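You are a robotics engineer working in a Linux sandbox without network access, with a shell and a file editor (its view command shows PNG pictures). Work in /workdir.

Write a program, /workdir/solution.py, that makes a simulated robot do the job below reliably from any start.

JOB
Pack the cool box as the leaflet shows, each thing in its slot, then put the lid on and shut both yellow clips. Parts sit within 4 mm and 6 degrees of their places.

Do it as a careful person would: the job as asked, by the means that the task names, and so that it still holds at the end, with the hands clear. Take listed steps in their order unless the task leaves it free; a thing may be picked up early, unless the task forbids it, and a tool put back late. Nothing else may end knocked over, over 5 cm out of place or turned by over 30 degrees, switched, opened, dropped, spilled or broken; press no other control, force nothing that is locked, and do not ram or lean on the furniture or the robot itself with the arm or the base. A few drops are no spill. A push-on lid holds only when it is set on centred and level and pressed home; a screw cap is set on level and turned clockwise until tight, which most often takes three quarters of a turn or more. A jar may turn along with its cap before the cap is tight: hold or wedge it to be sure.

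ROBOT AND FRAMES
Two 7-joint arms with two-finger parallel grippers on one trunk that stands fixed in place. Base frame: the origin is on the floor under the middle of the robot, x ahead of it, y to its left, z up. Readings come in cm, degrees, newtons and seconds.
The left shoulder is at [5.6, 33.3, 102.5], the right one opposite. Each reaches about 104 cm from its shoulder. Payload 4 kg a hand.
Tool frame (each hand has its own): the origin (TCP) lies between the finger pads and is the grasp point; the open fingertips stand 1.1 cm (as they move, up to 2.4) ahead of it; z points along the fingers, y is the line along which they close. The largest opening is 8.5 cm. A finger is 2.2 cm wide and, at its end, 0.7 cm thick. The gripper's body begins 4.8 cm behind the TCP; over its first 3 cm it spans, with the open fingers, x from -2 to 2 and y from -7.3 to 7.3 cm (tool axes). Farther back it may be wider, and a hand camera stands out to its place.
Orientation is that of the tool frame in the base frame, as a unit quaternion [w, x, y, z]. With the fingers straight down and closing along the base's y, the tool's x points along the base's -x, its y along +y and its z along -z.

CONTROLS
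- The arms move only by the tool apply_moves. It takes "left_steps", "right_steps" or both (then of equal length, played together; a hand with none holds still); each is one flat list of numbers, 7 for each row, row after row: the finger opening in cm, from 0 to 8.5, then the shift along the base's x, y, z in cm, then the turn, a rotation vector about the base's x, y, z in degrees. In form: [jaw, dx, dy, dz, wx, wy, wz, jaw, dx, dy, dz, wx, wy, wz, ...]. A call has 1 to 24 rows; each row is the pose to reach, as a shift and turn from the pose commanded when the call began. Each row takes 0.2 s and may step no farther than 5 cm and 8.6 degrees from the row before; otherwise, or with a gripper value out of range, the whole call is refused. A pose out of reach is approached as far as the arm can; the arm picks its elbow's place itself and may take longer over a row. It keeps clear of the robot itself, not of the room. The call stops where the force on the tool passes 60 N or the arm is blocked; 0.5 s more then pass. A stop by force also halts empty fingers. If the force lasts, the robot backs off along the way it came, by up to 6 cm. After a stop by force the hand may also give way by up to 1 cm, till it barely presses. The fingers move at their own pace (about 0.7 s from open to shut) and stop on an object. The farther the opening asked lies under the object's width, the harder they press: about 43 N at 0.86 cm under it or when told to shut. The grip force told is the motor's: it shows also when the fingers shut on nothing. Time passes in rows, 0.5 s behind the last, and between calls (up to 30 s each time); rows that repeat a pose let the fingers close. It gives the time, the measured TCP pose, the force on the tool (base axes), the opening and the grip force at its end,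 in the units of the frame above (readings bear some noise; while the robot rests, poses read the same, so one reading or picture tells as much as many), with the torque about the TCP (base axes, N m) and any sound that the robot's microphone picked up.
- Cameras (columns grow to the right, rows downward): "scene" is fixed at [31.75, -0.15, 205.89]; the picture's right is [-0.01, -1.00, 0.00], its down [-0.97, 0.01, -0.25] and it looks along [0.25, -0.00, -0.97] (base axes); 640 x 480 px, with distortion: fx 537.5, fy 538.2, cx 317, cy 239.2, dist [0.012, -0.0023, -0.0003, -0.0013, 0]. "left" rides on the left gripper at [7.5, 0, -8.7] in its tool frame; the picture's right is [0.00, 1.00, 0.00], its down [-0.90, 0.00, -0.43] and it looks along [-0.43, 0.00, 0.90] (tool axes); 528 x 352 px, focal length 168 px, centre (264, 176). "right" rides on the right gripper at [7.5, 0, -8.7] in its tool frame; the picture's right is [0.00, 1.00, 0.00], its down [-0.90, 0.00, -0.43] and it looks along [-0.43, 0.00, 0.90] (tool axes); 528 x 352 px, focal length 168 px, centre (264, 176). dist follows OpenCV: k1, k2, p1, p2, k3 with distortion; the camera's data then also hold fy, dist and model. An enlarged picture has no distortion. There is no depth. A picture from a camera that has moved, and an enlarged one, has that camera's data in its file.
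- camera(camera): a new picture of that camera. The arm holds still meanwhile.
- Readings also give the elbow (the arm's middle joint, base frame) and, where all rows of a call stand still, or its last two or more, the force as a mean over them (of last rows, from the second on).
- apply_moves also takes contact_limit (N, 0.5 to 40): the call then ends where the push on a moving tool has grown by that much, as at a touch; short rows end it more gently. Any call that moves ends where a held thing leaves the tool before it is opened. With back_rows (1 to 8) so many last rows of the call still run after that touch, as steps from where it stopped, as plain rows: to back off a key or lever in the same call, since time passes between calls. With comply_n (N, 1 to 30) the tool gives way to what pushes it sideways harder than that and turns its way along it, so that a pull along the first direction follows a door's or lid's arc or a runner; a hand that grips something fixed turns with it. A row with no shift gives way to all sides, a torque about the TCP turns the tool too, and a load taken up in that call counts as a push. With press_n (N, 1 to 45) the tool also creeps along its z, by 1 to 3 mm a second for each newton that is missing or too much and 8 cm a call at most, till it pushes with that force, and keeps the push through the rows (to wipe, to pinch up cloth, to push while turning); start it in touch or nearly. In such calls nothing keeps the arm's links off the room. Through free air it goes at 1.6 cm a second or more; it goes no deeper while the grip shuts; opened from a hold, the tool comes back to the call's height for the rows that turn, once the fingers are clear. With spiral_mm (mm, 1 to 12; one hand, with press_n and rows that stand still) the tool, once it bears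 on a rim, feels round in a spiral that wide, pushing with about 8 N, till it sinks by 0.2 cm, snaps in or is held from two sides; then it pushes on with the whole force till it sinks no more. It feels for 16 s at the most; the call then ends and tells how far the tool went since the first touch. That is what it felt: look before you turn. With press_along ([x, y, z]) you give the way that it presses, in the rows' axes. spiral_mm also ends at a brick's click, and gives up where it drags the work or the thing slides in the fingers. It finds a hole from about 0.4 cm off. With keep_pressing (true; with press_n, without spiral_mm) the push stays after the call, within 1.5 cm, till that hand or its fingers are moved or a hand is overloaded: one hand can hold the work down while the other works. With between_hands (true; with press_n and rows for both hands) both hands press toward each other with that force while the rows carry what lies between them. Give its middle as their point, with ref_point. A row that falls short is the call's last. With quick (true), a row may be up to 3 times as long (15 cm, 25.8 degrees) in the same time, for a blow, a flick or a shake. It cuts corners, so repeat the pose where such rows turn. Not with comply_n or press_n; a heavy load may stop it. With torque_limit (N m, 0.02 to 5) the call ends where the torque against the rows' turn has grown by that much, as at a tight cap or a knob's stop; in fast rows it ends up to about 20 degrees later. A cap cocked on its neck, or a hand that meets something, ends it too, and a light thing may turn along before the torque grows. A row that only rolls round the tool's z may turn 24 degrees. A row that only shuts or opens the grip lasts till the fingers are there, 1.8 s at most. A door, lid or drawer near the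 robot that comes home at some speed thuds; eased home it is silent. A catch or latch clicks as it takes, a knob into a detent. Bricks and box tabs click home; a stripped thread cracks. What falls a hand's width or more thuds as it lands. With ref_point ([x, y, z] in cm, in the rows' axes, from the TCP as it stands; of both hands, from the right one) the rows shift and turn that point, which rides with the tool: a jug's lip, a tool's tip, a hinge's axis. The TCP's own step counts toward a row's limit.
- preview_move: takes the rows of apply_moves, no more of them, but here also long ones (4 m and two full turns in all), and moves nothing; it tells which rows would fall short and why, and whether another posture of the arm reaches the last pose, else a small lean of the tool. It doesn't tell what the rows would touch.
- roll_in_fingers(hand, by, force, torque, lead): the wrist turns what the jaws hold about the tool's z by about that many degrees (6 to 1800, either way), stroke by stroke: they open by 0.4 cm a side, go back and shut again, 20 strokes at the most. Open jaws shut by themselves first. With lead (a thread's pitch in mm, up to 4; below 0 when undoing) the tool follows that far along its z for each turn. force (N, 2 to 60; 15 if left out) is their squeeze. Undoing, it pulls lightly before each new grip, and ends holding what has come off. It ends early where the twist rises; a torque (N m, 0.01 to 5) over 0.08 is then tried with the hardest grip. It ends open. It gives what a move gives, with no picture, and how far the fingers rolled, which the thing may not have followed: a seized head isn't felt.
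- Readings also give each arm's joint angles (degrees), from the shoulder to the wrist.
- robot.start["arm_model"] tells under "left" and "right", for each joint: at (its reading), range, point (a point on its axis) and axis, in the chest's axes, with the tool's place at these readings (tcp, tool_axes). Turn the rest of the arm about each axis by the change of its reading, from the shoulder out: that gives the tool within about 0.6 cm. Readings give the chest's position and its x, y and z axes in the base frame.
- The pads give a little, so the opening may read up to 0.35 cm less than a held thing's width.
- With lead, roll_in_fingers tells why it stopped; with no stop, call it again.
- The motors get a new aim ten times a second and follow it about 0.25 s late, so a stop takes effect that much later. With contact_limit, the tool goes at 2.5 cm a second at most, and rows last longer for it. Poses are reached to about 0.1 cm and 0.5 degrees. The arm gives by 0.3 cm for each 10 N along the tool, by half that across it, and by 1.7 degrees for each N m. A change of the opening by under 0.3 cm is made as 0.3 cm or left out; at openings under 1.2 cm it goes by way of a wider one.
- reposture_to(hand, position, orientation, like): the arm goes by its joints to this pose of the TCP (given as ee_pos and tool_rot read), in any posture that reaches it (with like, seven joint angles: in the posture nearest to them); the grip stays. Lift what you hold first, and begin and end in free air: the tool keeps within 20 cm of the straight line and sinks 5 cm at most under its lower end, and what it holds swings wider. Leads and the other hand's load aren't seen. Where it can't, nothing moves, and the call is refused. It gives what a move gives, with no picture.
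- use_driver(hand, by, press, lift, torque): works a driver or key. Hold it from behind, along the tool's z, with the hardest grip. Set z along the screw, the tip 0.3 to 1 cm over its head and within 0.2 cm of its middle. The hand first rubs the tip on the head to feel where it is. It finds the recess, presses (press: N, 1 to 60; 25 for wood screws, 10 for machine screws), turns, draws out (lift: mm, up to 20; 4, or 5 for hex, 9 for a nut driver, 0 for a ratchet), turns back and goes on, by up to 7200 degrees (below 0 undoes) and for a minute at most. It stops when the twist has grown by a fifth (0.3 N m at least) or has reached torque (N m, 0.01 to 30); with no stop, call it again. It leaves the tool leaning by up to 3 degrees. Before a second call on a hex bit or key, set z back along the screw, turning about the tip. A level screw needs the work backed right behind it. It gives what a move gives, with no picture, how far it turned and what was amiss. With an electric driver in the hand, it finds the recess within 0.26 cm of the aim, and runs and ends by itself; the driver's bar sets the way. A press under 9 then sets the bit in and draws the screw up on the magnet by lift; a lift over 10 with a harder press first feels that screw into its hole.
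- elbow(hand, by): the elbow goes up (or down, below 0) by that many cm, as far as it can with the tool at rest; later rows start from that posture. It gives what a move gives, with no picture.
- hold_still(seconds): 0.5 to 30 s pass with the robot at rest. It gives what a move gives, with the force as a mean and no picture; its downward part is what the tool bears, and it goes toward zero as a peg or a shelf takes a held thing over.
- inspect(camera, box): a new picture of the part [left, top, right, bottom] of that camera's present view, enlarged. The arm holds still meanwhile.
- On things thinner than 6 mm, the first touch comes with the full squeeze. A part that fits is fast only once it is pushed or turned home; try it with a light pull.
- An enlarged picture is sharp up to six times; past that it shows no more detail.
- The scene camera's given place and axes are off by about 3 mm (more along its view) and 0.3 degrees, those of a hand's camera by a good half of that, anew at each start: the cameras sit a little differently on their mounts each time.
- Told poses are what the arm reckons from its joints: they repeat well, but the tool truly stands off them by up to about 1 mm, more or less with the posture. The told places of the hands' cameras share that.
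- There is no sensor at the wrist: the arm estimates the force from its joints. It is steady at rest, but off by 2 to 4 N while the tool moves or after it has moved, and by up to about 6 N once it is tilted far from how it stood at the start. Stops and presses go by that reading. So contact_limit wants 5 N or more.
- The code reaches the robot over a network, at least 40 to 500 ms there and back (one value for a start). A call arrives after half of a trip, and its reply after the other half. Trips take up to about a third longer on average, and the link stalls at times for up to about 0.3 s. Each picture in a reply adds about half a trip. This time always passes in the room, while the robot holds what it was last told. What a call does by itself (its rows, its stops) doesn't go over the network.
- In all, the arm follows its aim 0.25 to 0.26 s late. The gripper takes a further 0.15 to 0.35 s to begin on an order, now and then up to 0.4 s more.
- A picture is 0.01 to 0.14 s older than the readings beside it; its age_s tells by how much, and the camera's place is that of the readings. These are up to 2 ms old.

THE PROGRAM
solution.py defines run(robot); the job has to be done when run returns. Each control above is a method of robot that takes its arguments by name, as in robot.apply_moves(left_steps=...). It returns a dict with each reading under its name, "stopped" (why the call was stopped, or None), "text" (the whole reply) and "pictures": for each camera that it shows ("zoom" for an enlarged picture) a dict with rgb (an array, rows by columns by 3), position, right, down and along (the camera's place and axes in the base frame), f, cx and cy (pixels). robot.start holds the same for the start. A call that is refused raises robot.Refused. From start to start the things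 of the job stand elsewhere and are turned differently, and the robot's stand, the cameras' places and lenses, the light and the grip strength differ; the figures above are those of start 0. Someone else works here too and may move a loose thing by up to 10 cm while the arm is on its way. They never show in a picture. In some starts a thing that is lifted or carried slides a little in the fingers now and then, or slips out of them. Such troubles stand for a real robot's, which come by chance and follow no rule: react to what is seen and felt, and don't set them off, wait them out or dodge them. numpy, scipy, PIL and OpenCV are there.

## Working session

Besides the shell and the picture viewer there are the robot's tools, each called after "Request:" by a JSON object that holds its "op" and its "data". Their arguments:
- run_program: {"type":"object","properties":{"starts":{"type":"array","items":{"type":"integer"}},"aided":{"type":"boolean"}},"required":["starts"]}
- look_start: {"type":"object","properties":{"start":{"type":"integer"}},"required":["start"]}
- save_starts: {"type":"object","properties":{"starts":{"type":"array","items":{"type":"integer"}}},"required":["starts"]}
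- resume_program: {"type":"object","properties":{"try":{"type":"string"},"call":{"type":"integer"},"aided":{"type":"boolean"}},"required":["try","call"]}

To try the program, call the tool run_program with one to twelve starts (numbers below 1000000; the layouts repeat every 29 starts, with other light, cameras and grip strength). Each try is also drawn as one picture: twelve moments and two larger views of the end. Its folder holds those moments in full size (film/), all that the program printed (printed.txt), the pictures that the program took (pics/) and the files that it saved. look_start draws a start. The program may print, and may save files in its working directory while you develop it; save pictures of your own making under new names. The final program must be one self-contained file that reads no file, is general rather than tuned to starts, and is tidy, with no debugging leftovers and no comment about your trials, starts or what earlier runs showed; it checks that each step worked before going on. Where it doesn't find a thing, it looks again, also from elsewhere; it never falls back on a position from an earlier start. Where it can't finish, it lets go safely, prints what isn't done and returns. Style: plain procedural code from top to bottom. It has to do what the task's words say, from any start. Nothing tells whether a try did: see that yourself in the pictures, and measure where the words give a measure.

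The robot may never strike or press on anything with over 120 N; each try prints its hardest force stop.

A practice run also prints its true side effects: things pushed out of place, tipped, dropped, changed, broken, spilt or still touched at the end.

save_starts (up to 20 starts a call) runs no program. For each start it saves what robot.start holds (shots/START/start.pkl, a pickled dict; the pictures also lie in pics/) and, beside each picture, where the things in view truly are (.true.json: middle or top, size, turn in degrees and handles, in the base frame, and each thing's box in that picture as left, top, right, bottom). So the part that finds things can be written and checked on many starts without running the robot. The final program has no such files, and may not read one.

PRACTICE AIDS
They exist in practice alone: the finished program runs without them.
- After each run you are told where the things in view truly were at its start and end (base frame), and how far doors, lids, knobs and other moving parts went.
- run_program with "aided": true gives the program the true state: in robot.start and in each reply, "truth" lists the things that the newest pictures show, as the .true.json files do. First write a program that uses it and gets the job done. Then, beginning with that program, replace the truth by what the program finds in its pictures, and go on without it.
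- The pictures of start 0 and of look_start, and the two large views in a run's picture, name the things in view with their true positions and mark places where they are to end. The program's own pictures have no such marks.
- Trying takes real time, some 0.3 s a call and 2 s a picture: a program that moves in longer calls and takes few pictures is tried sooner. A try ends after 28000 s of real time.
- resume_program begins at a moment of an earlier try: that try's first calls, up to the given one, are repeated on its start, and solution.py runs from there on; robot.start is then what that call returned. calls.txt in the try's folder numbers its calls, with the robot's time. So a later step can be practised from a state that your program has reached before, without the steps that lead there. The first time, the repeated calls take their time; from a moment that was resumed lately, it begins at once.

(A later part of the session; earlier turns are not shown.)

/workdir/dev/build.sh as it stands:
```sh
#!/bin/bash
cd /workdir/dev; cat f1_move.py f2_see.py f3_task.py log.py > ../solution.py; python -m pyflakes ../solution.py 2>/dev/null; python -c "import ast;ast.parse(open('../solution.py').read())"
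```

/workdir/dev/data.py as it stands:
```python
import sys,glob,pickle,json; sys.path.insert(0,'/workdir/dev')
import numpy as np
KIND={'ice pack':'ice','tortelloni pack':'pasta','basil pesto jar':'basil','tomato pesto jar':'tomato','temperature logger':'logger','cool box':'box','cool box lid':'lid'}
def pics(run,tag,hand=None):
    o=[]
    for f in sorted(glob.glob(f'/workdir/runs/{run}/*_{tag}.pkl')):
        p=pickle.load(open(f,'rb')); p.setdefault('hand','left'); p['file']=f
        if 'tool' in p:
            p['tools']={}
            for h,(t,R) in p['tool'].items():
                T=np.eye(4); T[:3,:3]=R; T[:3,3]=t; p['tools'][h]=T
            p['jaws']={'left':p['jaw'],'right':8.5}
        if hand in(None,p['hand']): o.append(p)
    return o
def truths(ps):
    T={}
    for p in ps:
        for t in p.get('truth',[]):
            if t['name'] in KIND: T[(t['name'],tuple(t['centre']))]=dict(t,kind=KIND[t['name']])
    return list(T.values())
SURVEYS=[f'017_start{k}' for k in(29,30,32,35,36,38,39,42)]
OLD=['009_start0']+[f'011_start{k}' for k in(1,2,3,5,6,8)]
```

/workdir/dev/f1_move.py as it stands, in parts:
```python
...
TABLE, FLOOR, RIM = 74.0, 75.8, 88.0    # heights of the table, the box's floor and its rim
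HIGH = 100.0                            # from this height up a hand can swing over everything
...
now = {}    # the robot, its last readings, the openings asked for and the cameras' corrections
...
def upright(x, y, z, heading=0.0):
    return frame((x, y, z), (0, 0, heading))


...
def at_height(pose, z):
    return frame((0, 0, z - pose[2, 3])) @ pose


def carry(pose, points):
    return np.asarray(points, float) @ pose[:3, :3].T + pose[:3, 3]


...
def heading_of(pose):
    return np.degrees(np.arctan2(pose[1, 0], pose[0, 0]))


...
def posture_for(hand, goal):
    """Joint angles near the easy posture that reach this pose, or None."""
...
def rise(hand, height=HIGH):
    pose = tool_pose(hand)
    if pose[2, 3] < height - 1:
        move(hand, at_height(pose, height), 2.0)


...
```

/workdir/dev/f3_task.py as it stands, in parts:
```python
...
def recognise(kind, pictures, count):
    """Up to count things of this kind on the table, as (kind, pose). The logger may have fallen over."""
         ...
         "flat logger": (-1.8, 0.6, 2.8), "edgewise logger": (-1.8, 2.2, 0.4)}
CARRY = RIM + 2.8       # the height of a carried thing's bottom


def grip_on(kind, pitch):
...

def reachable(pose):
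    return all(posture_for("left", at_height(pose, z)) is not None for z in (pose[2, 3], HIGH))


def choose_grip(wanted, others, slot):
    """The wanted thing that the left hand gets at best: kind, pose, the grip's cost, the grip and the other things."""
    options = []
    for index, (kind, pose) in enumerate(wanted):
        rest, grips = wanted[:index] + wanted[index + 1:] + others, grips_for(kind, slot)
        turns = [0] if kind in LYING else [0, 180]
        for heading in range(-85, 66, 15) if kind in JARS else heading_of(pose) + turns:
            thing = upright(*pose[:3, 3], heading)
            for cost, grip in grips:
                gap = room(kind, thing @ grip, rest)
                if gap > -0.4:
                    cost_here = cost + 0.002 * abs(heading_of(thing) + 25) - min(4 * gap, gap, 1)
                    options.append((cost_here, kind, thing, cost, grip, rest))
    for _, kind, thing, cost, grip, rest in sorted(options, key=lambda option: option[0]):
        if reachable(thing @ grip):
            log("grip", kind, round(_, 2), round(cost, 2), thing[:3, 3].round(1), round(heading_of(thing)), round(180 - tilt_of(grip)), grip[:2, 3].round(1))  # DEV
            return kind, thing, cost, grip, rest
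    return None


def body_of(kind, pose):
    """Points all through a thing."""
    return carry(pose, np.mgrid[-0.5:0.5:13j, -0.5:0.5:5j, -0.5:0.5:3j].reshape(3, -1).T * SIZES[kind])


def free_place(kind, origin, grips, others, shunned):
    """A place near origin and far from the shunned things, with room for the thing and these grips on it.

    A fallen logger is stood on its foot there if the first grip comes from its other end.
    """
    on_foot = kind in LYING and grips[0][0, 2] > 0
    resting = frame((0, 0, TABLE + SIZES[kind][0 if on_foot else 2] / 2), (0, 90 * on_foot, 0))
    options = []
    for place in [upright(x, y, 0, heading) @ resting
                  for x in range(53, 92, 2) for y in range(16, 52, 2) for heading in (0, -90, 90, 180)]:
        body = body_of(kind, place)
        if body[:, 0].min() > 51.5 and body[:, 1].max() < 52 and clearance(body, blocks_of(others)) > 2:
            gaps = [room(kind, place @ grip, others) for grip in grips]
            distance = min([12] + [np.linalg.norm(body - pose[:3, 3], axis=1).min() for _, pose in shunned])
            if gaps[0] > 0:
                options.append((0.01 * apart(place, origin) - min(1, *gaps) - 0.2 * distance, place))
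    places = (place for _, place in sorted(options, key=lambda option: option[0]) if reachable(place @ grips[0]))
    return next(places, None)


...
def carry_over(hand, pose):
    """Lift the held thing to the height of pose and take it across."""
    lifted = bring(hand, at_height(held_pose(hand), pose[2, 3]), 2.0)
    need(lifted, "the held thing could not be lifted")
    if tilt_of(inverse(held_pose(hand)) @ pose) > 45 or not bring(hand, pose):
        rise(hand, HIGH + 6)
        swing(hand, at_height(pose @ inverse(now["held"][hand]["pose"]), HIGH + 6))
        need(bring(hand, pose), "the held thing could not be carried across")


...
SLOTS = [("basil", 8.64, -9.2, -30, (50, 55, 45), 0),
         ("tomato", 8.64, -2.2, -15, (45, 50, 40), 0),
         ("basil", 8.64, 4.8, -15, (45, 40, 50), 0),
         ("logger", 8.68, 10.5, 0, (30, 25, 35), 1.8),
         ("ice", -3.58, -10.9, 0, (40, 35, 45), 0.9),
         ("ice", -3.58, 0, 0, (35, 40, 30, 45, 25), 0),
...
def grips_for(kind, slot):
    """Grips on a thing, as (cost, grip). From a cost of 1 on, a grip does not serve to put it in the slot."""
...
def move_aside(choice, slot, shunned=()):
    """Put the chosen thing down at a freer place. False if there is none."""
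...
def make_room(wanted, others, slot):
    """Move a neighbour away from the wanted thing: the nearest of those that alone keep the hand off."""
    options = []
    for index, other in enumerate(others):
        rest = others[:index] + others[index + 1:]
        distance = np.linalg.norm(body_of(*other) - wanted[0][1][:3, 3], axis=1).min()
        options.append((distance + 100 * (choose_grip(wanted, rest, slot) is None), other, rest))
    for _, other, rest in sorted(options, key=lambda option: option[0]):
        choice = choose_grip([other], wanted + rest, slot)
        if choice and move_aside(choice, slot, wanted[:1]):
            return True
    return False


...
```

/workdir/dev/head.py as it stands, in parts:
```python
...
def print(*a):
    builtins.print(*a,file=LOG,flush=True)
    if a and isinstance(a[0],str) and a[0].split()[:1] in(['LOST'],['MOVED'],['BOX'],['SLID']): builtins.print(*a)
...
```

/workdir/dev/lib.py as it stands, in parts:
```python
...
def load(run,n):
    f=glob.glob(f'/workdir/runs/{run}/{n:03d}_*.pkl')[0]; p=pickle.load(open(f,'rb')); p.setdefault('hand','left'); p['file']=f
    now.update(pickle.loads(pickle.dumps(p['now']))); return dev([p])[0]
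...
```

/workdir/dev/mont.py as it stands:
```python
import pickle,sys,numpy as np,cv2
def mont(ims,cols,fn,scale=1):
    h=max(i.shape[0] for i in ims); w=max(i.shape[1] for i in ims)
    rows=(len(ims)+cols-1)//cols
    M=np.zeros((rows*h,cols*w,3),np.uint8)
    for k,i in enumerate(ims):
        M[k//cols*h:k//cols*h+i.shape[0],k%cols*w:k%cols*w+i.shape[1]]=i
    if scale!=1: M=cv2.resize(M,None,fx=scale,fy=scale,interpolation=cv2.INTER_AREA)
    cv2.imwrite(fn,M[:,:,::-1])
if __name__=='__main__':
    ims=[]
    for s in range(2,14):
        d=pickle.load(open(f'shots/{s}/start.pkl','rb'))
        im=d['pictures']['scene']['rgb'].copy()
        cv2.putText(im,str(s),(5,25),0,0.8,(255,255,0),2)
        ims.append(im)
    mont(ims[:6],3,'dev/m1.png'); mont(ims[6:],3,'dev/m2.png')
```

```bash
cd /workdir/dev; sed -n 118,133p ../runs/026_start153/log.txt | cut -c1-200; cat > t_sw.py <<'E'
from lib import *
import types
st=pickle.load(open('/workdir/shots/8/start.pkl','rb')); now['robot']=types.SimpleNamespace(start=st)
ps=[load('026_start153',n) for n in (51,52,53)]
kinds=[s[0] for s in SLOTS[3:]]
now['logger stood']=upright(77,42,78.4)
wanted,*others=[recognise(k,ps,kinds.count(k)) for k in dict.fromkeys(kinds)]; others=sum(others,[])
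for k,p in wanted+others: print(k,p[:3,3],heading_of(p))
c=choose_grip(wanted,others,SLOTS[3]); print(c[:4])
kind,pose,_,grip,rest=c
print(free_place(kind,pose,(grip,grips_for(kind,SLOTS[3])[0][1]),rest,()))
mont([p['src']['rgb'] for p in ps],3,'m1.png')
E
python t_sw.py
```

```text
[411/50]    move left [ 0.  -0.1 -2.2  0.  -0.  -0.1] {'contact_limit': 6} stopped in row 8 (left hand): the force on the tool changed by as much [] [88.82, 26.04, 85.25] [6.4, 63.3, 1.9, 43.9, 1.9, 4
[427/53]   survey logger 0.20 err [-9.8 -6.9 24. ] yaw 5.8 tilt 0.0/90 0.52
[427/53]   survey flat logger 0.20 err [ -0.1   1.3 -12. ] yaw 15.3 tilt 0.0/90 0.64
[427/53]   survey edgewise logger 0.87 err [-0.2 -1.4  0. ] yaw 0.3 tilt 0.0/90 0.96
[427/53]   survey ice 0.97 err [-0.7 -0.4  0. ] yaw -0.4 tilt 0.0/0 0.97
[427/53]   survey ice 0.95 err [-0.7 -0.2  0. ] yaw 0.2 tilt 0.0/0 0.89
[427/53]   survey ice 0.98 err [-0.1 -1.5  0. ] yaw -0.0 tilt 0.0/0 0.8
[427/53]   survey pasta 0.92 err [-2.8 -0.9  0. ] yaw -0.0 tilt 0.0/90 1.05
[427/53]   survey pasta 0.59 err [ 0.2 -2.   0. ] yaw -1.0 tilt 0.0/90 1.01
[427/53] grip edgewise logger 2.27 3.0 [77.1 36.  76. ] 109 45 [ 3.5 -0. ]
[427/53] grip ice 0.21 1.2 [77.  48.7 79.5] -32 30 [-0.5  0. ]
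[427/53] grip pasta 0.25 1.2 [88.8 26.  79.5] 0 30 [-0.2  0. ]
[427/53] grip ice 0.33 1.2 [63.1 25.2 79.5] -92 30 [-0.5  0. ]
[427/53] grip ice 0.22 1.2 [75.1 20.6 79.5] -15 30 [-0.5  0. ]
[427/53] grip pasta 0.33 1.2 [56.8 37.7 79.5] -91 30 [-0.2  0. ]
[427/53] TROUBLE the hand cannot get at the temperature logger
edgewise logger [77.06 35.98 76.  ] 109.33485789708313
ice [63.06 25.17 79.5 ] -92.38728513996043
ice [75.13 20.6  79.5 ] -14.774849640105344
ice [77.01 48.68 79.5 ] -32.03286116309407
pasta [88.82 26.01 79.5 ] -0.042695022242577034
pasta [56.8  37.68 79.5 ] -90.98974047432834Traceback (most recent call last):
  File "/workdir/dev/t_sw.py", line 9, in <module>
    c=choose_grip(wanted,others,SLOTS[3]); print(c[:4])
                                                 ~^^^^
TypeError: 'NoneType' object is not subscriptable
```

View /workdir/dev/m1.png

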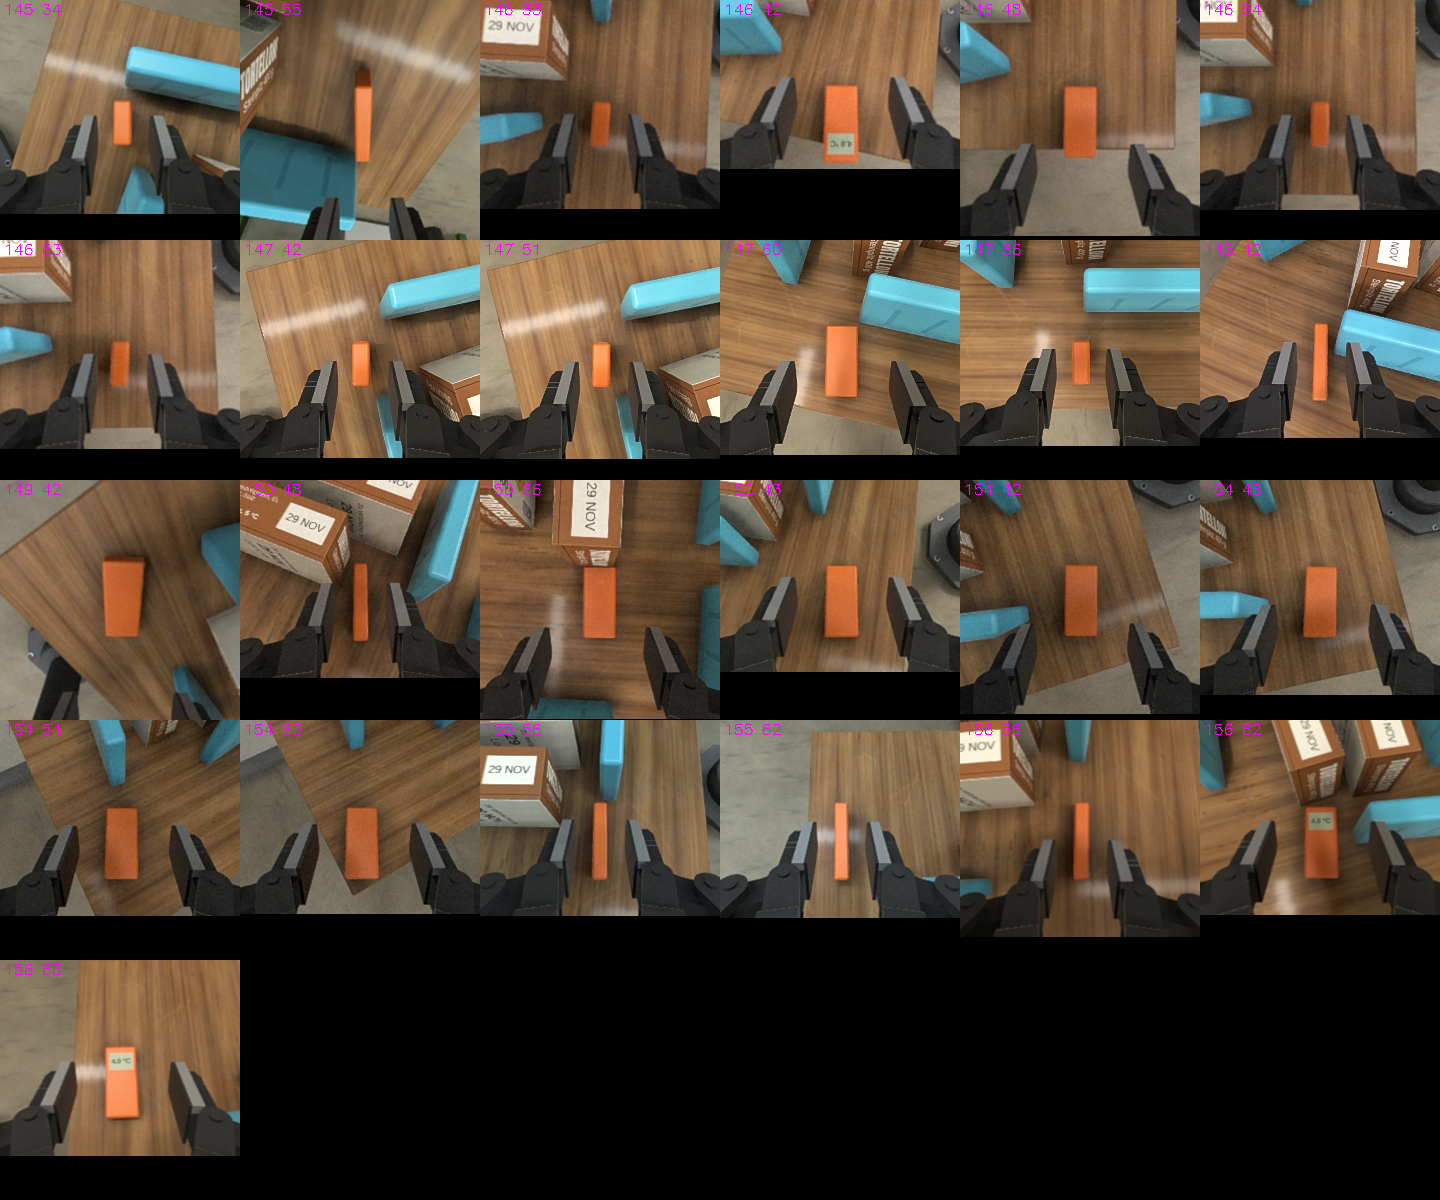

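```bash
cd /workdir/dev; python - <<'E'
s=open('f3_task.py').read()
def rep(a,b):
    global s
    assert s.count(a)==1,a
    s=s.replace(a,b)
rep('''def reachable(pose):
    return all(posture_for("left", at_height(pose, z)) is not None for z in (pose[2, 3], HIGH))''',
'''def reachable(pose, height):
    """Whether the left arm has a posture for this pose, and for the one at this height above it."""
    return all(posture_for("left", at_height(pose, z)) is not None for z in (pose[2, 3], height))''')
rep("if reachable(thing @ grip):","if reachable(thing @ grip, HIGH):")
rep("if reachable(place @ grips[0]))","if reachable(place @ grips[0], LOADED))")
rep("rise(hand, HIGH + 6)","rise(hand, LOADED)")
rep('''["pose"]), HIGH + 6))''','''["pose"]), LOADED))''')
rep('''CARRY = RIM + 2.8       # the height of a carried thing's bottom
''','''CARRY = RIM + 2.8       # the height of a carried thing's bottom
LOADED = HIGH + 6       # the height at which a hand swings with a thing in it
''')
rep('''A place near origin and far from the shunned things, with''','''A place near origin and far from the shunned points, with''')
rep('''[np.linalg.norm(body - pose[:3, 3], axis=1).min() for _, pose in shunned])''','''[np.linalg.norm(body - point, axis=1).min() for point in shunned])''')
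rep('''        distance = np.linalg.norm(body_of(*other) - wanted[0][1][:3, 3], axis=1).min()
        options.append((distance + 100 * (choose_grip(wanted, rest, slot) is None), other, rest))
    for _, other, rest in sorted(options, key=lambda option: option[0]):
        choice = choose_grip([other], wanted + rest, slot)
        if choice and move_aside(choice, slot, wanted[:1]):''','''        freed = choose_grip(wanted, rest, slot)
        shunned = list(carry(freed[1] @ freed[3], [(0, 0, 0), (0, 0, -12)])) if freed else [wanted[0][1][:3, 3]]
        distance = np.linalg.norm(body_of(*other) - shunned[0], axis=1).min()
        options.append((distance + 100 * (freed is None), other, rest, shunned))
    for _, other, rest, shunned in sorted(options, key=lambda option: option[0]):
        choice = choose_grip([other], wanted + rest, slot)
        if choice and move_aside(choice, slot, shunned):''')
open('f3_task.py','w').write(s)
E
(python t_fall.py 1 > /tmp/f1.txt 2>&1 &) ; python t_fall.py 2 > /tmp/f2.txt 2>&1; sleep 20; grep -v " ok " /tmp/f1.txt /tmp/f2.txt | cut -c1-330; grep -c " ok " /tmp/f1.txt /tmp/f2.txt
```

```text
/tmp/f1.txt:8 -93 the hand cannot get at the temperature logger [('pasta', [87.0, 37.0], [57.0, 38.0], -90, 30), ('ice', [77.0, 49.0], [61.0, 50.0], 0, 30), ('pasta', [74.0, 29.0], [87.0, 26.0], 0, 30)] 5
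/tmp/f1.txt:29 30
/tmp/f2.txt:8 -147 the hand cannot get at the temperature logger [('pasta', [87.0, 37.0], [57.0, 38.0], -90, 30), ('flat logger', [78.0, 41.0], [67.0, 40.0], 90, 20), ('flat logger', [67.0, 40.0], [67.0, 40.0], 90, 20), ('flat logger', [67.0, 40.0], [67.0, 40.0], 90, 20), ('flat logger', [67.0, 40.0], [67.0, 40.0], 90, 20), ('fl
/tmp/f2.txt:29 30
/tmp/f1.txt:29
/tmp/f2.txt:29
```

```bash
cd /workdir; sh dev/build.sh; tail -5 solution.py
```

```text
        t=min(c,key=lambda t:np.linalg.norm(t['centre'][:2]-pose[:2,3])); p=np.array(t['centre'],float)
        if kind=='box': p[2]-=81
        e=upright(0,0,0,-heading_of(pose))[:3,:3]@(pose[:3,3]-p)*10
        s=f"err {e.round(1)} yaw {(heading_of(pose)-t['yaw']+45)%90-45:.1f} tilt {tilt_of(pose):.1f}/{t['tilt']}"
    log(' ',tag,kind,f'{support:.2f}',s or pose[:3,3].round(2),*[np.round(m,2) for m in more])
```

Request:
{"op": "run_program", "data": {"starts": [116,123,174,175,176,177,178,179,180,181,182,183], "aided": true}}

```text
start 116: the program ran to its end; ended at 1032 s after 653 calls; force stops 0; side effects: none; picture: runs/027_start116/film.png
truly, at the start (base frame, cm): cool box middle [70.1, -5.1, 81.0], turned -100.0 degrees; ice pack middle [83.6, 20.7, 79.5], turned -106.0 degrees; ice pack middle [67.5, 47.8, 79.5], turned -87.0 degrees; ice pack middle [63.7, 29.0, 79.5], turned -5.0 degrees; tortelloni pack middle [75.3, 28.6, 79.5], turned -92.0 degrees; tortelloni pack middle [78.1, 37.2, 79.5], turned -93.0 degrees; basil pesto jar middle [57.1, 19.6, 78.0], turned -84.0 degrees; tomato pesto jar middle [55.5, 29.6, 78.0], turned -109.0 degrees; basil pesto jar middle [54.2, 41.4, 78.0], turned -63.0 degrees; temperature logger middle [60.5, 42.1, 78.4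], turned -165.0 degrees; cool box lid middle [70.0, -41.5, 77.2], turned 0.0 degrees; cool box right clip middle [67.0, -23.0, 84.6], turned to 115.0 degrees (shut 0.0, open 115.0); cool box left clip middle [73.3, 12.8, 84.6], turned to 115.0 degrees (shut 0.0, open 115.0)
truly, at the end (base frame, cm): cool box middle [70.1, -5.1, 81.0], turned -100.0 degrees; ice pack middle [66.6, -4.6, 81.3], turned -100.0 degrees; ice pack middle [64.9, -15.3, 81.3], turned -100.0 degrees; ice pack middle [68.5, 6.3, 81.3], turned 80.0 degrees; tortelloni pack middle [65.7, -9.8, 81.3], turned 76.0 degrees; tortelloni pack middle [67.6, 0.9, 81.3], turned 76.0 degrees; basil pesto jar middle [79.5, -1.7, 79.8], turned -85.0 degrees; tomato pesto jar middle [78.3, -8.6, 79.8], turned -108.0 degrees; basil pesto jar middle [77.1, -15.6, 79.8], turned -78.0 degrees; temperature logger middle [80.4, 3.8, 80.2], turned 80.0 degrees; cool box lid middle [70.1, -5.0, 90.4], turned 80.0 degrees; cool box right clip middle [67.5, -20.3, 88.3], turned to -0.0 degrees (shut 0.0, open 115.0)
truly, parts that move: cool box right clip turns from 0 (shut) to 115 (open) degrees: 115 at the start, -0 to 115 on the way, -0 at the end; cool box left clip turns from 0 (shut) to 115 (open) degrees: 115 at the start, -0 to 115 on the way, -0 at the end
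Trouble: the ice pack slipped out of the fingers
Trouble: the tortelloni pack does not go into its slot
The cool box is packed and shut.

start 123: the program ran to its end; ended at 836 s after 496 calls; force stops 0; side effects: none; picture: runs/027_start123/film.png
truly, at the start (base frame, cm): cool box middle [67.0, -3.6, 81.0], turned -102.0 degrees; ice pack middle [81.1, 19.2, 79.5], turned -85.0 degrees; ice pack middle [77.6, 44.6, 79.5], turned -84.0 degrees; ice pack middle [63.1, 27.4, 79.5], turned -1.0 degrees; tortelloni pack middle [78.9, 28.6, 79.5], turned -81.0 degrees; tortelloni pack middle [75.9, 38.1, 79.5], turned -88.0 degrees; basil pesto jar middle [56.4, 20.3, 78.0], turned -80.0 degrees; tomato pesto jar middle [53.7, 30.2, 78.0], turned -83.0 degrees; basil pesto jar middle [54.8, 41.1, 78.0], turned -76.0 degrees; temperature logger middle [61.5, 39.3, 78.4], turned 179.0 degrees; cool box lid middle [68.3, -40.5, 77.2], turned 12.0 degrees; cool box right clip middle [63.1, -21.3, 84.6], turned to 115.0 degrees (shut 0.0, open 115.0); cool box left clip middle [70.9, 14.1, 84.6], turned to 115.0 degrees (shut 0.0, open 115.0)
truly, at the end (base frame, cm): cool box middle [67.0, -3.6, 81.0], turned -102.0 degrees; ice pack middle [61.3, -13.5, 81.3], turned -103.0 degrees; ice pack middle [65.9, 7.7, 81.3], turned -102.0 degrees; ice pack middle [63.5, -2.8, 81.3], turned 77.0 degrees; tortelloni pack middle [64.7, 2.5, 81.3], turned 70.0 degrees; tortelloni pack middle [62.3, -8.2, 81.3], turned 70.0 degrees; basil pesto jar middle [76.5, -0.7, 79.8], turned -83.0 degrees; tomato pesto jar middle [75.0, -7.6, 79.8], turned -66.0 degrees; basil pesto jar middle [73.5, -14.5, 79.8], turned -92.0 degrees; temperature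 logger middle [77.6, 4.7, 80.2], turned -102.0 degrees; cool box lid middle [66.9, -3.6, 90.4], turned 78.0 degrees; cool box right clip middle [63.7, -18.7, 88.3], turned to -0.0 degrees (shut 0.0, open 115.0)
truly, parts that move: cool box right clip turns from 0 (shut) to 115 (open) degrees: 115 at the start, -0 to 115 on the way, -0 at the end; cool box left clip turns from 0 (shut) to 115 (open) degrees: 115 at the start, -0 to 115 on the way, -0 at the end
Trouble: the fingers were stopped on their way to the basil pesto jar
The cool box is packed and shut.

start 174: the program ran to its end; ended at 883 s after 499 calls; force stops 0; side effects: none; picture: runs/027_start174/film.png
truly, at the start (base frame, cm): cool box middle [70.1, -5.1, 81.0], turned -100.0 degrees; ice pack middle [83.6, 20.7, 79.5], turned -106.0 degrees; ice pack middle [67.5, 47.8, 79.5], turned -87.0 degrees; ice pack middle [63.7, 29.0, 79.5], turned -5.0 degrees; tortelloni pack middle [75.3, 28.6, 79.5], turned -92.0 degrees; tortelloni pack middle [78.1, 37.2, 79.5], turned -93.0 degrees; basil pesto jar middle [57.1, 19.6, 78.0], turned -84.0 degrees; tomato pesto jar middle [55.5, 29.6, 78.0], turned -109.0 degrees; basil pesto jar middle [54.2, 41.4, 78.0], turned -63.0 degrees; temperature logger middle [60.5, 42.1, 78.4], turned -165.0 degrees; cool box lid middle [70.0, -41.5, 77.2], turned 0.0 degrees; cool box left clip middle [73.3, 12.8, 84.6], turned to 115.0 degrees (shut 0.0, open 115.0); cool box right clip middle [67.0, -23.0, 84.6], turned to 115.0 degrees (shut 0.0, open 115.0)
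truly, at the end (base frame, cm): cool box middle [70.3, -4.5, 81.0], turned -100.0 degrees; ice pack middle [66.8, -3.9, 81.3], turned -100.0 degrees; ice pack middle [64.9, -14.6, 81.3], turned -100.0 degrees; ice pack middle [68.8, 6.8, 81.3], turned 80.0 degrees; tortelloni pack middle [65.9, -9.3, 81.3], turned 75.0 degrees; tortelloni pack middle [67.7, 1.5, 81.3], turned 75.0 degrees; basil pesto jar middle [79.7, -1.4, 79.8], turned -81.0 degrees; tomato pesto jar middle [78.4, -8.1, 79.8], turned -110.0 degrees; basil pesto jar middle [77.2, -15.1, 79.8], turned -79.0 degrees; temperature logger middle [80.8, 4.4, 80.2], turned 80.0 degrees; cool box lid middle [70.3, -4.4, 90.4], turned 80.0 degrees; cool box right clip middle [67.7, -19.7, 88.3], turned to -0.0 degrees (shut 0.0, open 115.0)
truly, parts that move: cool box left clip turns from 0 (shut) to 115 (open) degrees: 115 at the start, -0 to 115 on the way, -0 at the end; cool box right clip turns from 0 (shut) to 115 (open) degrees: 115 at the start, -0 to 115 on the way, -0 at the end
Trouble: the basil pesto jar slipped out of the fingers
The cool box is packed and shut.

start 175: the program ran to its end; ended at 978 s after 502 calls; force stops 0; side effects: none; picture: runs/027_start175/film.png
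truly, at the start (base frame, cm): cool box middle [66.6, -3.9, 81.0], turned -99.0 degrees; ice pack middle [74.5, 20.1, 79.5], turned -98.0 degrees; ice pack middle [77.7, 48.3, 79.5], turned -77.0 degrees; ice pack middle [63.2, 24.9, 79.5], turned -3.0 degrees; tortelloni pack middle [78.1, 28.2, 79.5], turned -84.0 degrees; tortelloni pack middle [75.4, 38.5, 79.5], turned -89.0 degrees; basil pesto jar middle [54.9, 19.3, 78.0], turned -105.0 degrees; tomato pesto jar middle [53.2, 30.3, 78.0], turned -98.0 degrees; basil pesto jar middle [55.2, 40.5, 78.0], turned -100.0 degrees; temperature logger middle [62.4, 45.8, 78.4], turned -179.0 degrees; cool box lid middle [67.5, -40.0, 77.2], turned -5.0 degrees; cool box left clip middle [69.4, 14.0, 84.6], turned to 115.0 degrees (shut 0.0, open 115.0); cool box right clip middle [63.8, -21.8, 84.6], turned to 115.0 degrees (shut 0.0, open 115.0)
truly, at the end (base frame, cm): cool box middle [66.6, -3.9, 81.0], turned -99.0 degrees; ice pack middle [63.2, -3.4, 81.3], turned -99.0 degrees; ice pack middle [61.4, -14.1, 81.3], turned -99.0 degrees; tortelloni pack middle [64.0, 1.9, 81.3], turned 91.0 degrees; tortelloni pack middle [62.3, -8.8, 81.3], turned 91.0 degrees; basil pesto jar middle [75.9, -0.5, 79.8], turned -104.0 degrees; tomato pesto jar middle [74.8, -7.4, 79.8], turned -82.0 degrees; basil pesto jar middle [73.7, -14.4, 79.8], turned -113.0 degrees; temperature logger middle [76.7, 5.2, 80.2], turned -99.0 degrees; cool box lid middle [66.7, -3.8, 90.4], turned 81.0 degrees; cool box right clip middle [64.2, -19.2, 88.3], turned to -0.0 degrees (shut 0.0, open 115.0)
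truly, parts that move: cool box left clip turns from 0 (shut) to 115 (open) degrees: 115 at the start, -0 to 115 on the way, -0 at the end; cool box right clip turns from 0 (shut) to 115 (open) degrees: 115 at the start, -0 to 115 on the way, -0 at the end
Trouble: the lid is not where it was seen
The cool box is packed and shut.

start 176: the program ran to its end; ended at 1187 s after 651 calls; force stops 0; side effects: none; picture: runs/027_start176/film.png
truly, at the start (base frame, cm): cool box middle [65.0, -1.2, 81.0], turned -86.0 degrees; ice pack middle [80.0, 22.9, 79.5], turned -93.0 degrees; ice pack middle [72.1, 47.7, 79.5], turned -92.0 degrees; ice pack middle [61.9, 29.8, 79.5], turned 0.0 degrees; tortelloni pack middle [81.5, 29.3, 79.5], turned -87.0 degrees; tortelloni pack middle [75.4, 38.0, 79.5], turned -85.0 degrees; basil pesto jar middle [52.8, 21.8, 78.0], turned -92.0 degrees; tomato pesto jar middle [54.4, 29.0, 78.0], turned -82.0 degrees; basil pesto jar middle [54.6, 37.7, 78.0], turned -96.0 degrees; temperature logger middle [60.5, 43.1, 78.4], turned 166.0 degrees; cool box lid middle [67.4, -34.2, 77.2], turned -4.0 degrees; cool box right clip middle [66.2, -19.3, 84.6], turned to 115.0 degrees (shut 0.0, open 115.0); cool box left clip middle [63.9, 16.9, 84.6], turned to 115.0 degrees (shut 0.0, open 115.0)
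truly, at the end (base frame, cm): cool box middle [65.0, -1.2, 81.0], turned -86.0 degrees; ice pack middle [62.3, -12.3, 81.3], turned -86.0 degrees; ice pack middle [61.5, -1.5, 81.3], turned 94.0 degrees; tortelloni pack middle [61.8, -7.0, 81.3], turned 94.0 degrees; tortelloni pack middle [61.2, 3.9, 81.3], turned 94.0 degrees; basil pesto jar middle [73.3, 4.1, 79.8], turned -64.0 degrees; tomato pesto jar middle [73.8, -2.8, 79.8], turned -41.0 degrees; basil pesto jar middle [74.2, -10.0, 79.8], turned -97.0 degrees; temperature logger middle [72.9, 9.9, 80.2], turned 94.0 degrees; cool box lid middle [64.9, -1.1, 90.4], turned 94.0 degrees
truly, parts that move: cool box right clip turns from 0 (shut) to 115 (open) degrees: 115 at the start, -0 to 115 on the way, -0 at the end; cool box left clip turns from 0 (shut) to 115 (open) degrees: 115 at the start, -0 to 115 on the way, -0 at the end
Trouble: the tortelloni pack does not go into its slot
Trouble: the tortelloni pack slipped out of the fingers
The cool box is packed and shut.

start 177: the program ran to its end; ended at 834 s after 472 calls; force stops 0; side effects: none; picture: runs/027_start177/film.png
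truly, at the start (base frame, cm): cool box middle [68.3, -3.2, 81.0], turned -75.0 degrees; ice pack middle [75.4, 21.0, 79.5], turned -90.0 degrees; ice pack middle [76.6, 48.1, 79.5], turned -124.0 degrees; ice pack middle [62.3, 29.4, 79.5], turned 7.0 degrees; tortelloni pack middle [81.8, 27.1, 79.5], turned -89.0 degrees; tortelloni pack middle [75.2, 36.1, 79.5], turned -81.0 degrees; basil pesto jar middle [53.1, 21.2, 78.0], turned -85.0 degrees; tomato pesto jar middle [54.0, 29.6, 78.0], turned -83.0 degrees; basil pesto jar middle [57.2, 42.2, 78.0], turned -94.0 degrees; temperature logger middle [63.4, 41.7, 78.4], turned 177.0 degrees; cool box lid middle [68.4, -41.4, 77.2], turned 13.0 degrees; cool box left clip middle [63.4, 14.2, 84.6], turned to 115.0 degrees (shut 0.0, open 115.0); cool box right clip middle [73.1, -20.7, 84.6], turned to 115.0 degrees (shut 0.0, open 115.0)
truly, at the end (base frame, cm): cool box middle [68.3, -3.2, 81.0], turned -75.0 degrees; ice pack middle [62.0, 6.4, 81.3], turned -74.0 degrees; ice pack middle [67.8, -14.7, 81.3], turned -75.0 degrees; ice pack middle [65.1, -4.1, 81.3], turned 105.0 degrees; tortelloni pack middle [66.5, -9.3, 81.3], turned 125.0 degrees; tortelloni pack middle [63.4, 1.2, 81.3], turned 125.0 degrees; basil pesto jar middle [75.3, 3.8, 79.8], turned -44.0 degrees; tomato pesto jar middle [77.3, -3.1, 79.8], turned -40.0 degrees; basil pesto jar middle [79.2, -9.8, 79.8], turned -85.0 degrees; temperature logger middle [73.7, 9.2, 80.2], turned -74.0 degrees; cool box lid middle [68.2, -3.2, 90.4], turned 105.0 degrees
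truly, parts that move: cool box left clip turns from 0 (shut) to 115 (open) degrees: 115 at the start, -0 to 115 on the way, -0 at the end; cool box right clip turns from 0 (shut) to 115 (open) degrees: 115 at the start, -0 to 115 on the way, -0 at the end
The cool box is packed and shut.

start 178: the program ran to its end; ended at 899 s after 471 calls; force stops 0; side effects: none; picture: runs/027_start178/film.png
truly, at the start (base frame, cm): cool box middle [67.7, -4.8, 81.0], turned -90.0 degrees; ice pack middle [78.7, 20.1, 79.5], turned -85.0 degrees; ice pack middle [77.3, 46.9, 79.5], turned -106.0 degrees; ice pack middle [63.2, 26.4, 79.5], turned 7.0 degrees; tortelloni pack middle [76.9, 29.6, 79.5], turned -92.0 degrees; tortelloni pack middle [76.1, 38.2, 79.5], turned -87.0 degrees; basil pesto jar middle [56.3, 16.4, 78.0], turned -101.0 degrees; tomato pesto jar middle [53.0, 25.1, 78.0], turned -85.0 degrees; basil pesto jar middle [55.1, 39.8, 78.0], turned -90.0 degrees; temperature logger middle [60.4, 41.7, 78.4], turned 173.0 degrees; cool box lid middle [68.1, -38.4, 77.2], turned 9.0 degrees; cool box right clip middle [67.6, -22.9, 84.6], turned to 115.0 degrees (shut 0.0, open 115.0); cool box left clip middle [67.9, 13.4, 84.6], turned to 115.0 degrees (shut 0.0, open 115.0)
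truly, at the end (base frame, cm): cool box middle [67.8, -4.8, 81.0], turned -90.0 degrees; ice pack middle [64.2, -4.6, 81.3], turned -90.0 degrees; ice pack middle [64.2, -15.6, 81.3], turned -90.0 degrees; ice pack middle [64.5, 6.1, 81.3], turned 90.0 degrees; tortelloni pack middle [64.1, -10.3, 81.3], turned 99.0 degrees; tortelloni pack middle [64.3, 0.7, 81.3], turned 99.0 degrees; basil pesto jar middle [76.4, 0.0, 79.8], turned -91.0 degrees; tomato pesto jar middle [76.4, -7.0, 79.8], turned -65.0 degrees; basil pesto jar middle [76.3, -14.1, 79.8], turned -96.0 degrees; temperature logger middle [76.5, 5.7, 80.2], turned -88.0 degrees; cool box lid middle [67.8, -4.7, 90.4], turned 90.0 degrees; cool box right clip middle [67.6, -20.2, 88.3], turned to -0.0 degrees (shut 0.0, open 115.0)
truly, parts that move: cool box right clip turns from 0 (shut) to 115 (open) degrees: 115 at the start, 0 to 115 on the way, -0 at the end; cool box left clip turns from 0 (shut) to 115 (open) degrees: 115 at the start, -0 to 115 on the way, -0 at the end
The cool box is packed and shut.

start 179: the program ran to its end; ended at 832 s after 484 calls; force stops 0; side effects: none; picture: runs/027_start179/film.png
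truly, at the start (base frame, cm): cool box middle [70.1, -3.5, 81.0], turned -93.0 degrees; ice pack middle [84.4, 22.8, 79.5], turned -94.0 degrees; ice pack middle [66.1, 48.1, 79.5], turned -89.0 degrees; ice pack middle [63.4, 29.4, 79.5], turned 1.0 degrees; tortelloni pack middle [75.2, 29.6, 79.5], turned -91.0 degrees; tortelloni pack middle [81.0, 37.4, 79.5], turned -90.0 degrees; basil pesto jar middle [53.4, 19.8, 78.0], turned -102.0 degrees; tomato pesto jar middle [55.3, 28.7, 78.0], turned -94.0 degrees; basil pesto jar middle [56.3, 36.4, 78.0], turned -94.0 degrees; temperature logger middle [69.3, 37.9, 78.4], turned 179.0 degrees; cool box lid middle [70.3, -41.3, 77.2], turned -9.0 degrees; cool box left clip middle [71.1, 14.6, 84.6], turned to 115.0 degrees (shut 0.0, open 115.0); cool box right clip middle [69.1, -21.6, 84.6], turned to 115.0 degrees (shut 0.0, open 115.0)
truly, at the end (base frame, cm): cool box middle [70.1, -3.5, 81.0], turned -93.0 degrees; ice pack middle [66.5, -3.4, 81.3], turned -93.0 degrees; ice pack middle [66.1, -14.2, 81.3], turned -93.0 degrees; tortelloni pack middle [66.8, 2.3, 81.3], turned 82.0 degrees; tortelloni pack middle [66.2, -8.6, 81.3], turned 82.0 degrees; basil pesto jar middle [79.0, 0.9, 79.8], turned -79.0 degrees; tomato pesto jar middle [78.6, -6.0, 79.8], turned -91.0 degrees; basil pesto jar middle [78.2, -13.0, 79.8], turned -88.0 degrees; temperature logger middle [79.3, 6.5, 80.2], turned -93.0 degrees; cool box lid middle [70.1, -3.4, 90.4], turned 87.0 degrees
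truly, parts that move: cool box left clip turns from 0 (shut) to 115 (open) degrees: 115 at the start, -0 to 115 on the way, -0 at the end; cool box right clip turns from 0 (shut) to 115 (open) degrees: 115 at the start, -0 to 115 on the way, -0 at the end
The cool box is packed and shut.

start 180: the program ran to its end; ended at 899 s after 479 calls; force stops 0; side effects: none; picture: runs/027_start180/film.png
truly, at the start (base frame, cm): cool box middle [68.8, -3.0, 81.0], turned -72.0 degrees; ice pack middle [74.6, 20.9, 79.5], turned -95.0 degrees; ice pack middle [79.9, 45.2, 79.5], turned -88.0 degrees; ice pack middle [62.2, 28.3, 79.5], turned 5.0 degrees; tortelloni pack middle [74.3, 28.7, 79.5], turned -93.0 degrees; tortelloni pack middle [76.4, 37.6, 79.5], turned -83.0 degrees; basil pesto jar middle [53.3, 21.6, 78.0], turned -92.0 degrees; tomato pesto jar middle [54.8, 30.4, 78.0], turned -94.0 degrees; basil pesto jar middle [55.1, 41.8, 78.0], turned -73.0 degrees; temperature logger middle [64.7, 45.2, 78.4], turned -160.0 degrees; cool box lid middle [72.1, -43.5, 77.2], turned -10.0 degrees; cool box left clip middle [63.2, 14.2, 84.6], turned to 115.0 degrees (shut 0.0, open 115.0); cool box right clip middle [74.5, -20.3, 84.6], turned to 115.0 degrees (shut 0.0, open 115.0)
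truly, at the end (base frame, cm): cool box middle [68.8, -3.0, 81.0], turned -72.0 degrees; ice pack middle [68.9, -14.5, 81.3], turned -72.0 degrees; ice pack middle [65.5, -4.2, 81.3], turned -72.0 degrees; ice pack middle [62.1, 6.2, 81.3], turned 108.0 degrees; tortelloni pack middle [63.7, 1.1, 81.3], turned 113.0 degrees; tortelloni pack middle [67.3, -9.2, 81.3], turned 113.0 degrees; basil pesto jar middle [75.6, 4.2, 79.8], turned -48.0 degrees; tomato pesto jar middle [77.7, -2.4, 79.8], turned -65.0 degrees; basil pesto jar middle [80.0, -9.1, 79.8], turned -60.0 degrees; temperature logger middle [73.7, 9.5, 80.2], turned -73.0 degrees; cool box lid middle [68.8, -3.1, 90.4], turned 108.0 degrees
truly, parts that move: cool box left clip turns from 0 (shut) to 115 (open) degrees: 115 at the start, -0 to 115 on the way, -0 at the end; cool box right clip turns from 0 (shut) to 115 (open) degrees: 115 at the start, -0 to 115 on the way, -0 at the end
The cool box is packed and shut.

start 181: the program ran to its end; ended at 907 s after 506 calls; force stops 0; side effects: none; picture: runs/027_start181/film.png
truly, at the start (base frame, cm): cool box middle [67.0, -3.6, 81.0], turned -102.0 degrees; ice pack middle [81.1, 19.2, 79.5], turned -85.0 degrees; ice pack middle [77.6, 44.6, 79.5], turned -84.0 degrees; ice pack middle [63.1, 27.4, 79.5], turned -1.0 degrees; tortelloni pack middle [78.9, 28.6, 79.5], turned -81.0 degrees; tortelloni pack middle [75.9, 38.1, 79.5], turned -88.0 degrees; basil pesto jar middle [56.4, 20.3, 78.0], turned -80.0 degrees; tomato pesto jar middle [53.7, 30.2, 78.0], turned -83.0 degrees; basil pesto jar middle [54.8, 41.1, 78.0], turned -76.0 degrees; temperature logger middle [61.5, 39.3, 78.4], turned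 179.0 degrees; cool box lid middle [68.3, -40.5, 77.2], turned 12.0 degrees; cool box right clip middle [63.1, -21.3, 84.6], turned to 115.0 degrees (shut 0.0, open 115.0); cool box left clip middle [70.9, 14.1, 84.6], turned to 115.0 degrees (shut 0.0, open 115.0)
truly, at the end (base frame, cm): cool box middle [67.0, -3.6, 81.0], turned -102.0 degrees; ice pack middle [61.4, -13.5, 81.3], turned -102.0 degrees; ice pack middle [65.9, 7.8, 81.3], turned -102.0 degrees; ice pack middle [63.6, -2.9, 81.3], turned 77.0 degrees; tortelloni pack middle [64.7, 2.6, 81.3], turned 86.0 degrees; tortelloni pack middle [62.4, -8.1, 81.3], turned 86.0 degrees; basil pesto jar middle [76.6, -0.8, 79.8], turned -74.0 degrees; tomato pesto jar middle [75.1, -7.6, 79.8], turned -70.0 degrees; basil pesto jar middle [73.6, -14.6, 79.8], turned -93.0 degrees; temperature logger middle [77.7, 4.9, 80.2], turned -103.0 degrees; cool box lid middle [67.0, -3.5, 90.4], turned 78.0 degrees; cool box right clip middle [63.7, -18.7, 88.3], turned to -0.0 degrees (shut 0.0, open 115.0)
truly, parts that move: cool box right clip turns from 0 (shut) to 115 (open) degrees: 115 at the start, -0 to 115 on the way, -0 at the end; cool box left clip turns from 0 (shut) to 115 (open) degrees: 115 at the start, -0 to 115 on the way, -0 at the end
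Trouble: the fingers were stopped on their way to the basil pesto jar
nudges logger 7 1
The cool box is packed and shut.

start 182: the program ran to its end; ended at 915 s after 510 calls; force stops 0; side effects: none; picture: runs/027_start182/film.png
truly, at the start (base frame, cm): cool box middle [67.0, -4.7, 81.0], turned -101.0 degrees; ice pack middle [75.2, 20.6, 79.5], turned -105.0 degrees; ice pack middle [77.1, 48.8, 79.5], turned -122.0 degrees; ice pack middle [63.1, 25.1, 79.5], turned -2.0 degrees; tortelloni pack middle [74.5, 28.6, 79.5], turned -92.0 degrees; tortelloni pack middle [86.7, 37.2, 79.5], turned -80.0 degrees; basil pesto jar middle [54.5, 21.3, 78.0], turned -92.0 degrees; tomato pesto jar middle [56.9, 29.5, 78.0], turned -106.0 degrees; basil pesto jar middle [57.4, 41.7, 78.0], turned -92.0 degrees; temperature logger middle [75.3, 38.3, 78.4], turned -158.0 degrees; cool box lid middle [69.5, -39.3, 77.2], turned 3.0 degrees; cool box right clip middle [63.5, -22.5, 84.6], turned to 115.0 degrees (shut 0.0, open 115.0); cool box left clip middle [70.4, 13.1, 84.6], turned to 115.0 degrees (shut 0.0, open 115.0)
truly, at the end (base frame, cm): cool box middle [67.0, -4.7, 81.0], turned -101.0 degrees; ice pack middle [63.5, -4.1, 81.3], turned -101.0 degrees; ice pack middle [61.5, -14.7, 81.3], turned -101.0 degrees; ice pack middle [65.6, 6.6, 81.3], turned 79.0 degrees; tortelloni pack middle [62.4, -9.4, 81.3], turned 81.0 degrees; tortelloni pack middle [64.6, 1.3, 81.3], turned 81.0 degrees; basil pesto jar middle [76.4, -1.7, 79.8], turned -78.0 degrees; tomato pesto jar middle [75.0, -8.4, 79.8], turned -106.0 degrees; basil pesto jar middle [73.7, -15.5, 79.8], turned -108.0 degrees; temperature logger middle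 [77.5, 3.9, 80.2], turned -102.0 degrees; cool box lid middle [66.9, -4.6, 90.4], turned 79.0 degrees; cool box right clip middle [64.0, -19.8, 88.3], turned to -0.0 degrees (shut 0.0, open 115.0)
truly, parts that move: cool box right clip turns from 0 (shut) to 115 (open) degrees: 115 at the start, -0 to 115 on the way, -0 at the end; cool box left clip turns from 0 (shut) to 115 (open) degrees: 115 at the start, -0 to 115 on the way, -0 at the end
Trouble: the temperature logger slipped out of the fingers
The cool box is packed and shut.

start 183: the program ran to its end; ended at 896 s after 487 calls; force stops 0; side effects: none; picture: runs/027_start183/film.png
truly, at the start (base frame, cm): cool box middle [65.5, -4.1, 81.0], turned -85.0 degrees; ice pack middle [78.4, 21.0, 79.5], turned -98.0 degrees; ice pack middle [73.9, 45.8, 79.5], turned -101.0 degrees; ice pack middle [64.8, 26.5, 79.5], turned 8.0 degrees; tortelloni pack middle [76.6, 28.6, 79.5], turned -89.0 degrees; tortelloni pack middle [77.8, 37.7, 79.5], turned -89.0 degrees; basil pesto jar middle [57.7, 20.1, 78.0], turned -78.0 degrees; tomato pesto jar middle [52.9, 29.8, 78.0], turned -89.0 degrees; basil pesto jar middle [54.1, 41.4, 78.0], turned -113.0 degrees; temperature logger middle [60.2, 44.0, 78.4], turned -180.0 degrees; cool box lid middle [70.9, -42.4, 77.2], turned 16.0 degrees; cool box right clip middle [67.1, -22.2, 84.6], turned to 115.0 degrees (shut 0.0, open 115.0); cool box left clip middle [63.9, 13.9, 84.6], turned to 115.0 degrees (shut 0.0, open 115.0)
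truly, at the end (base frame, cm): cool box middle [65.5, -4.1, 81.0], turned -85.0 degrees; ice pack middle [62.0, -4.5, 81.3], turned -85.0 degrees; ice pack middle [63.2, -15.2, 81.3], turned -85.0 degrees; ice pack middle [61.1, 6.5, 81.3], turned 95.0 degrees; tortelloni pack middle [61.4, 0.9, 81.3], turned 101.0 degrees; tortelloni pack middle [62.5, -9.9, 81.3], turned 101.0 degrees; basil pesto jar middle [73.6, 1.3, 79.8], turned -64.0 degrees; tomato pesto jar middle [74.3, -5.5, 79.8], turned -62.0 degrees; basil pesto jar middle [75.0, -12.6, 79.8], turned -113.0 degrees; temperature logger middle [73.2, 7.1, 80.2], turned -84.0 degrees; cool box lid middle [65.4, -4.0, 90.4], turned 95.0 degrees; cool box right clip middle [66.9, -19.5, 88.3], turned to -0.0 degrees (shut 0.0, open 115.0)
truly, parts that move: cool box right clip turns from 0 (shut) to 115 (open) degrees: 115 at the start, -0 to 115 on the way, -0 at the end; cool box left clip turns from 0 (shut) to 115 (open) degrees: 115 at the start, -0 to 115 on the way, -0 at the end
nudges basil 7 1
The cool box is packed and shut.
```

```bash
cd /workdir; ls runs/027_start116 | grep -v pkl; for s in 123 181; do echo == $s; grep -B9 -A3 "TROUBLE" runs/027_start$s/log.txt | grep -v "survey" | cut -c1-250; done
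```

```text
calls.txt
film
film.png
log.txt
pics
printed.txt
solution.py
== 123
[170/23] grip basil -1.0 0.0 [56.3 20.7 78. ] -25 45 [-1.1  0. ]
[182/24]   hover basil 0.97 err [-1.9  2.4  0. ] yaw -35.0 tilt 0.0/0
[188/24]    move left [ 0.  -0.1 -7.2  0.3  0.3 -0.3] {'contact_limit': 7} stopped in row 18 (left hand): the force on the tool changed by as muc [] [55.33, 21.07, 83.28] [-13.4, 40.0, -25.1, 134.5, 2.5, -33.9, 22.0]
[188/24] TROUBLE the fingers were stopped on their way to the basil pesto jar
[197/26]   follow box 1.00 err [-1.2  3.   0. ] yaw -0.3 tilt 0.0/0
[197/26]   seated basil 0.00 err [-38.7 138.3  -0. ] yaw -25.3 tilt 0.0/0 [0. 0. 0.]
[199/27]   follow box 0.99 err [-1.   2.7  0. ] yaw -0.4 tilt 0.0/0
== 181
[184/23] grip basil -1.0 0.0 [56.5 20.8 78. ] -25 45 [-1.1  0. ]
[196/24]   hover basil 0.98 err [-0.6  3.   0. ] yaw -35.0 tilt 0.0/0
[201/24]    move left [ 0.   0.  -7.2  0.   0.3  0.1] {'contact_limit': 7} stopped in row 16 (left hand): the force on the tool changed by as muc [] [55.45, 21.06, 83.95] [-13.6, 38.8, -25.3, 134.2, 2.7, -32.6, 22.0]
[201/24] TROUBLE the fingers were stopped on their way to the basil pesto jar
[211/26]   follow box 1.00 err [-0.1  3.3  0. ] yaw -0.5 tilt 0.0/0
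[211/26]   seated basil 0.00 err [-39.3 139.   -0. ] yaw -24.5 tilt 0.0/0 [-0.  0.  0.]
[212/27]   follow box 0.99 err [0.1 3.2 0. ] yaw -0.5 tilt 0.0/0
```

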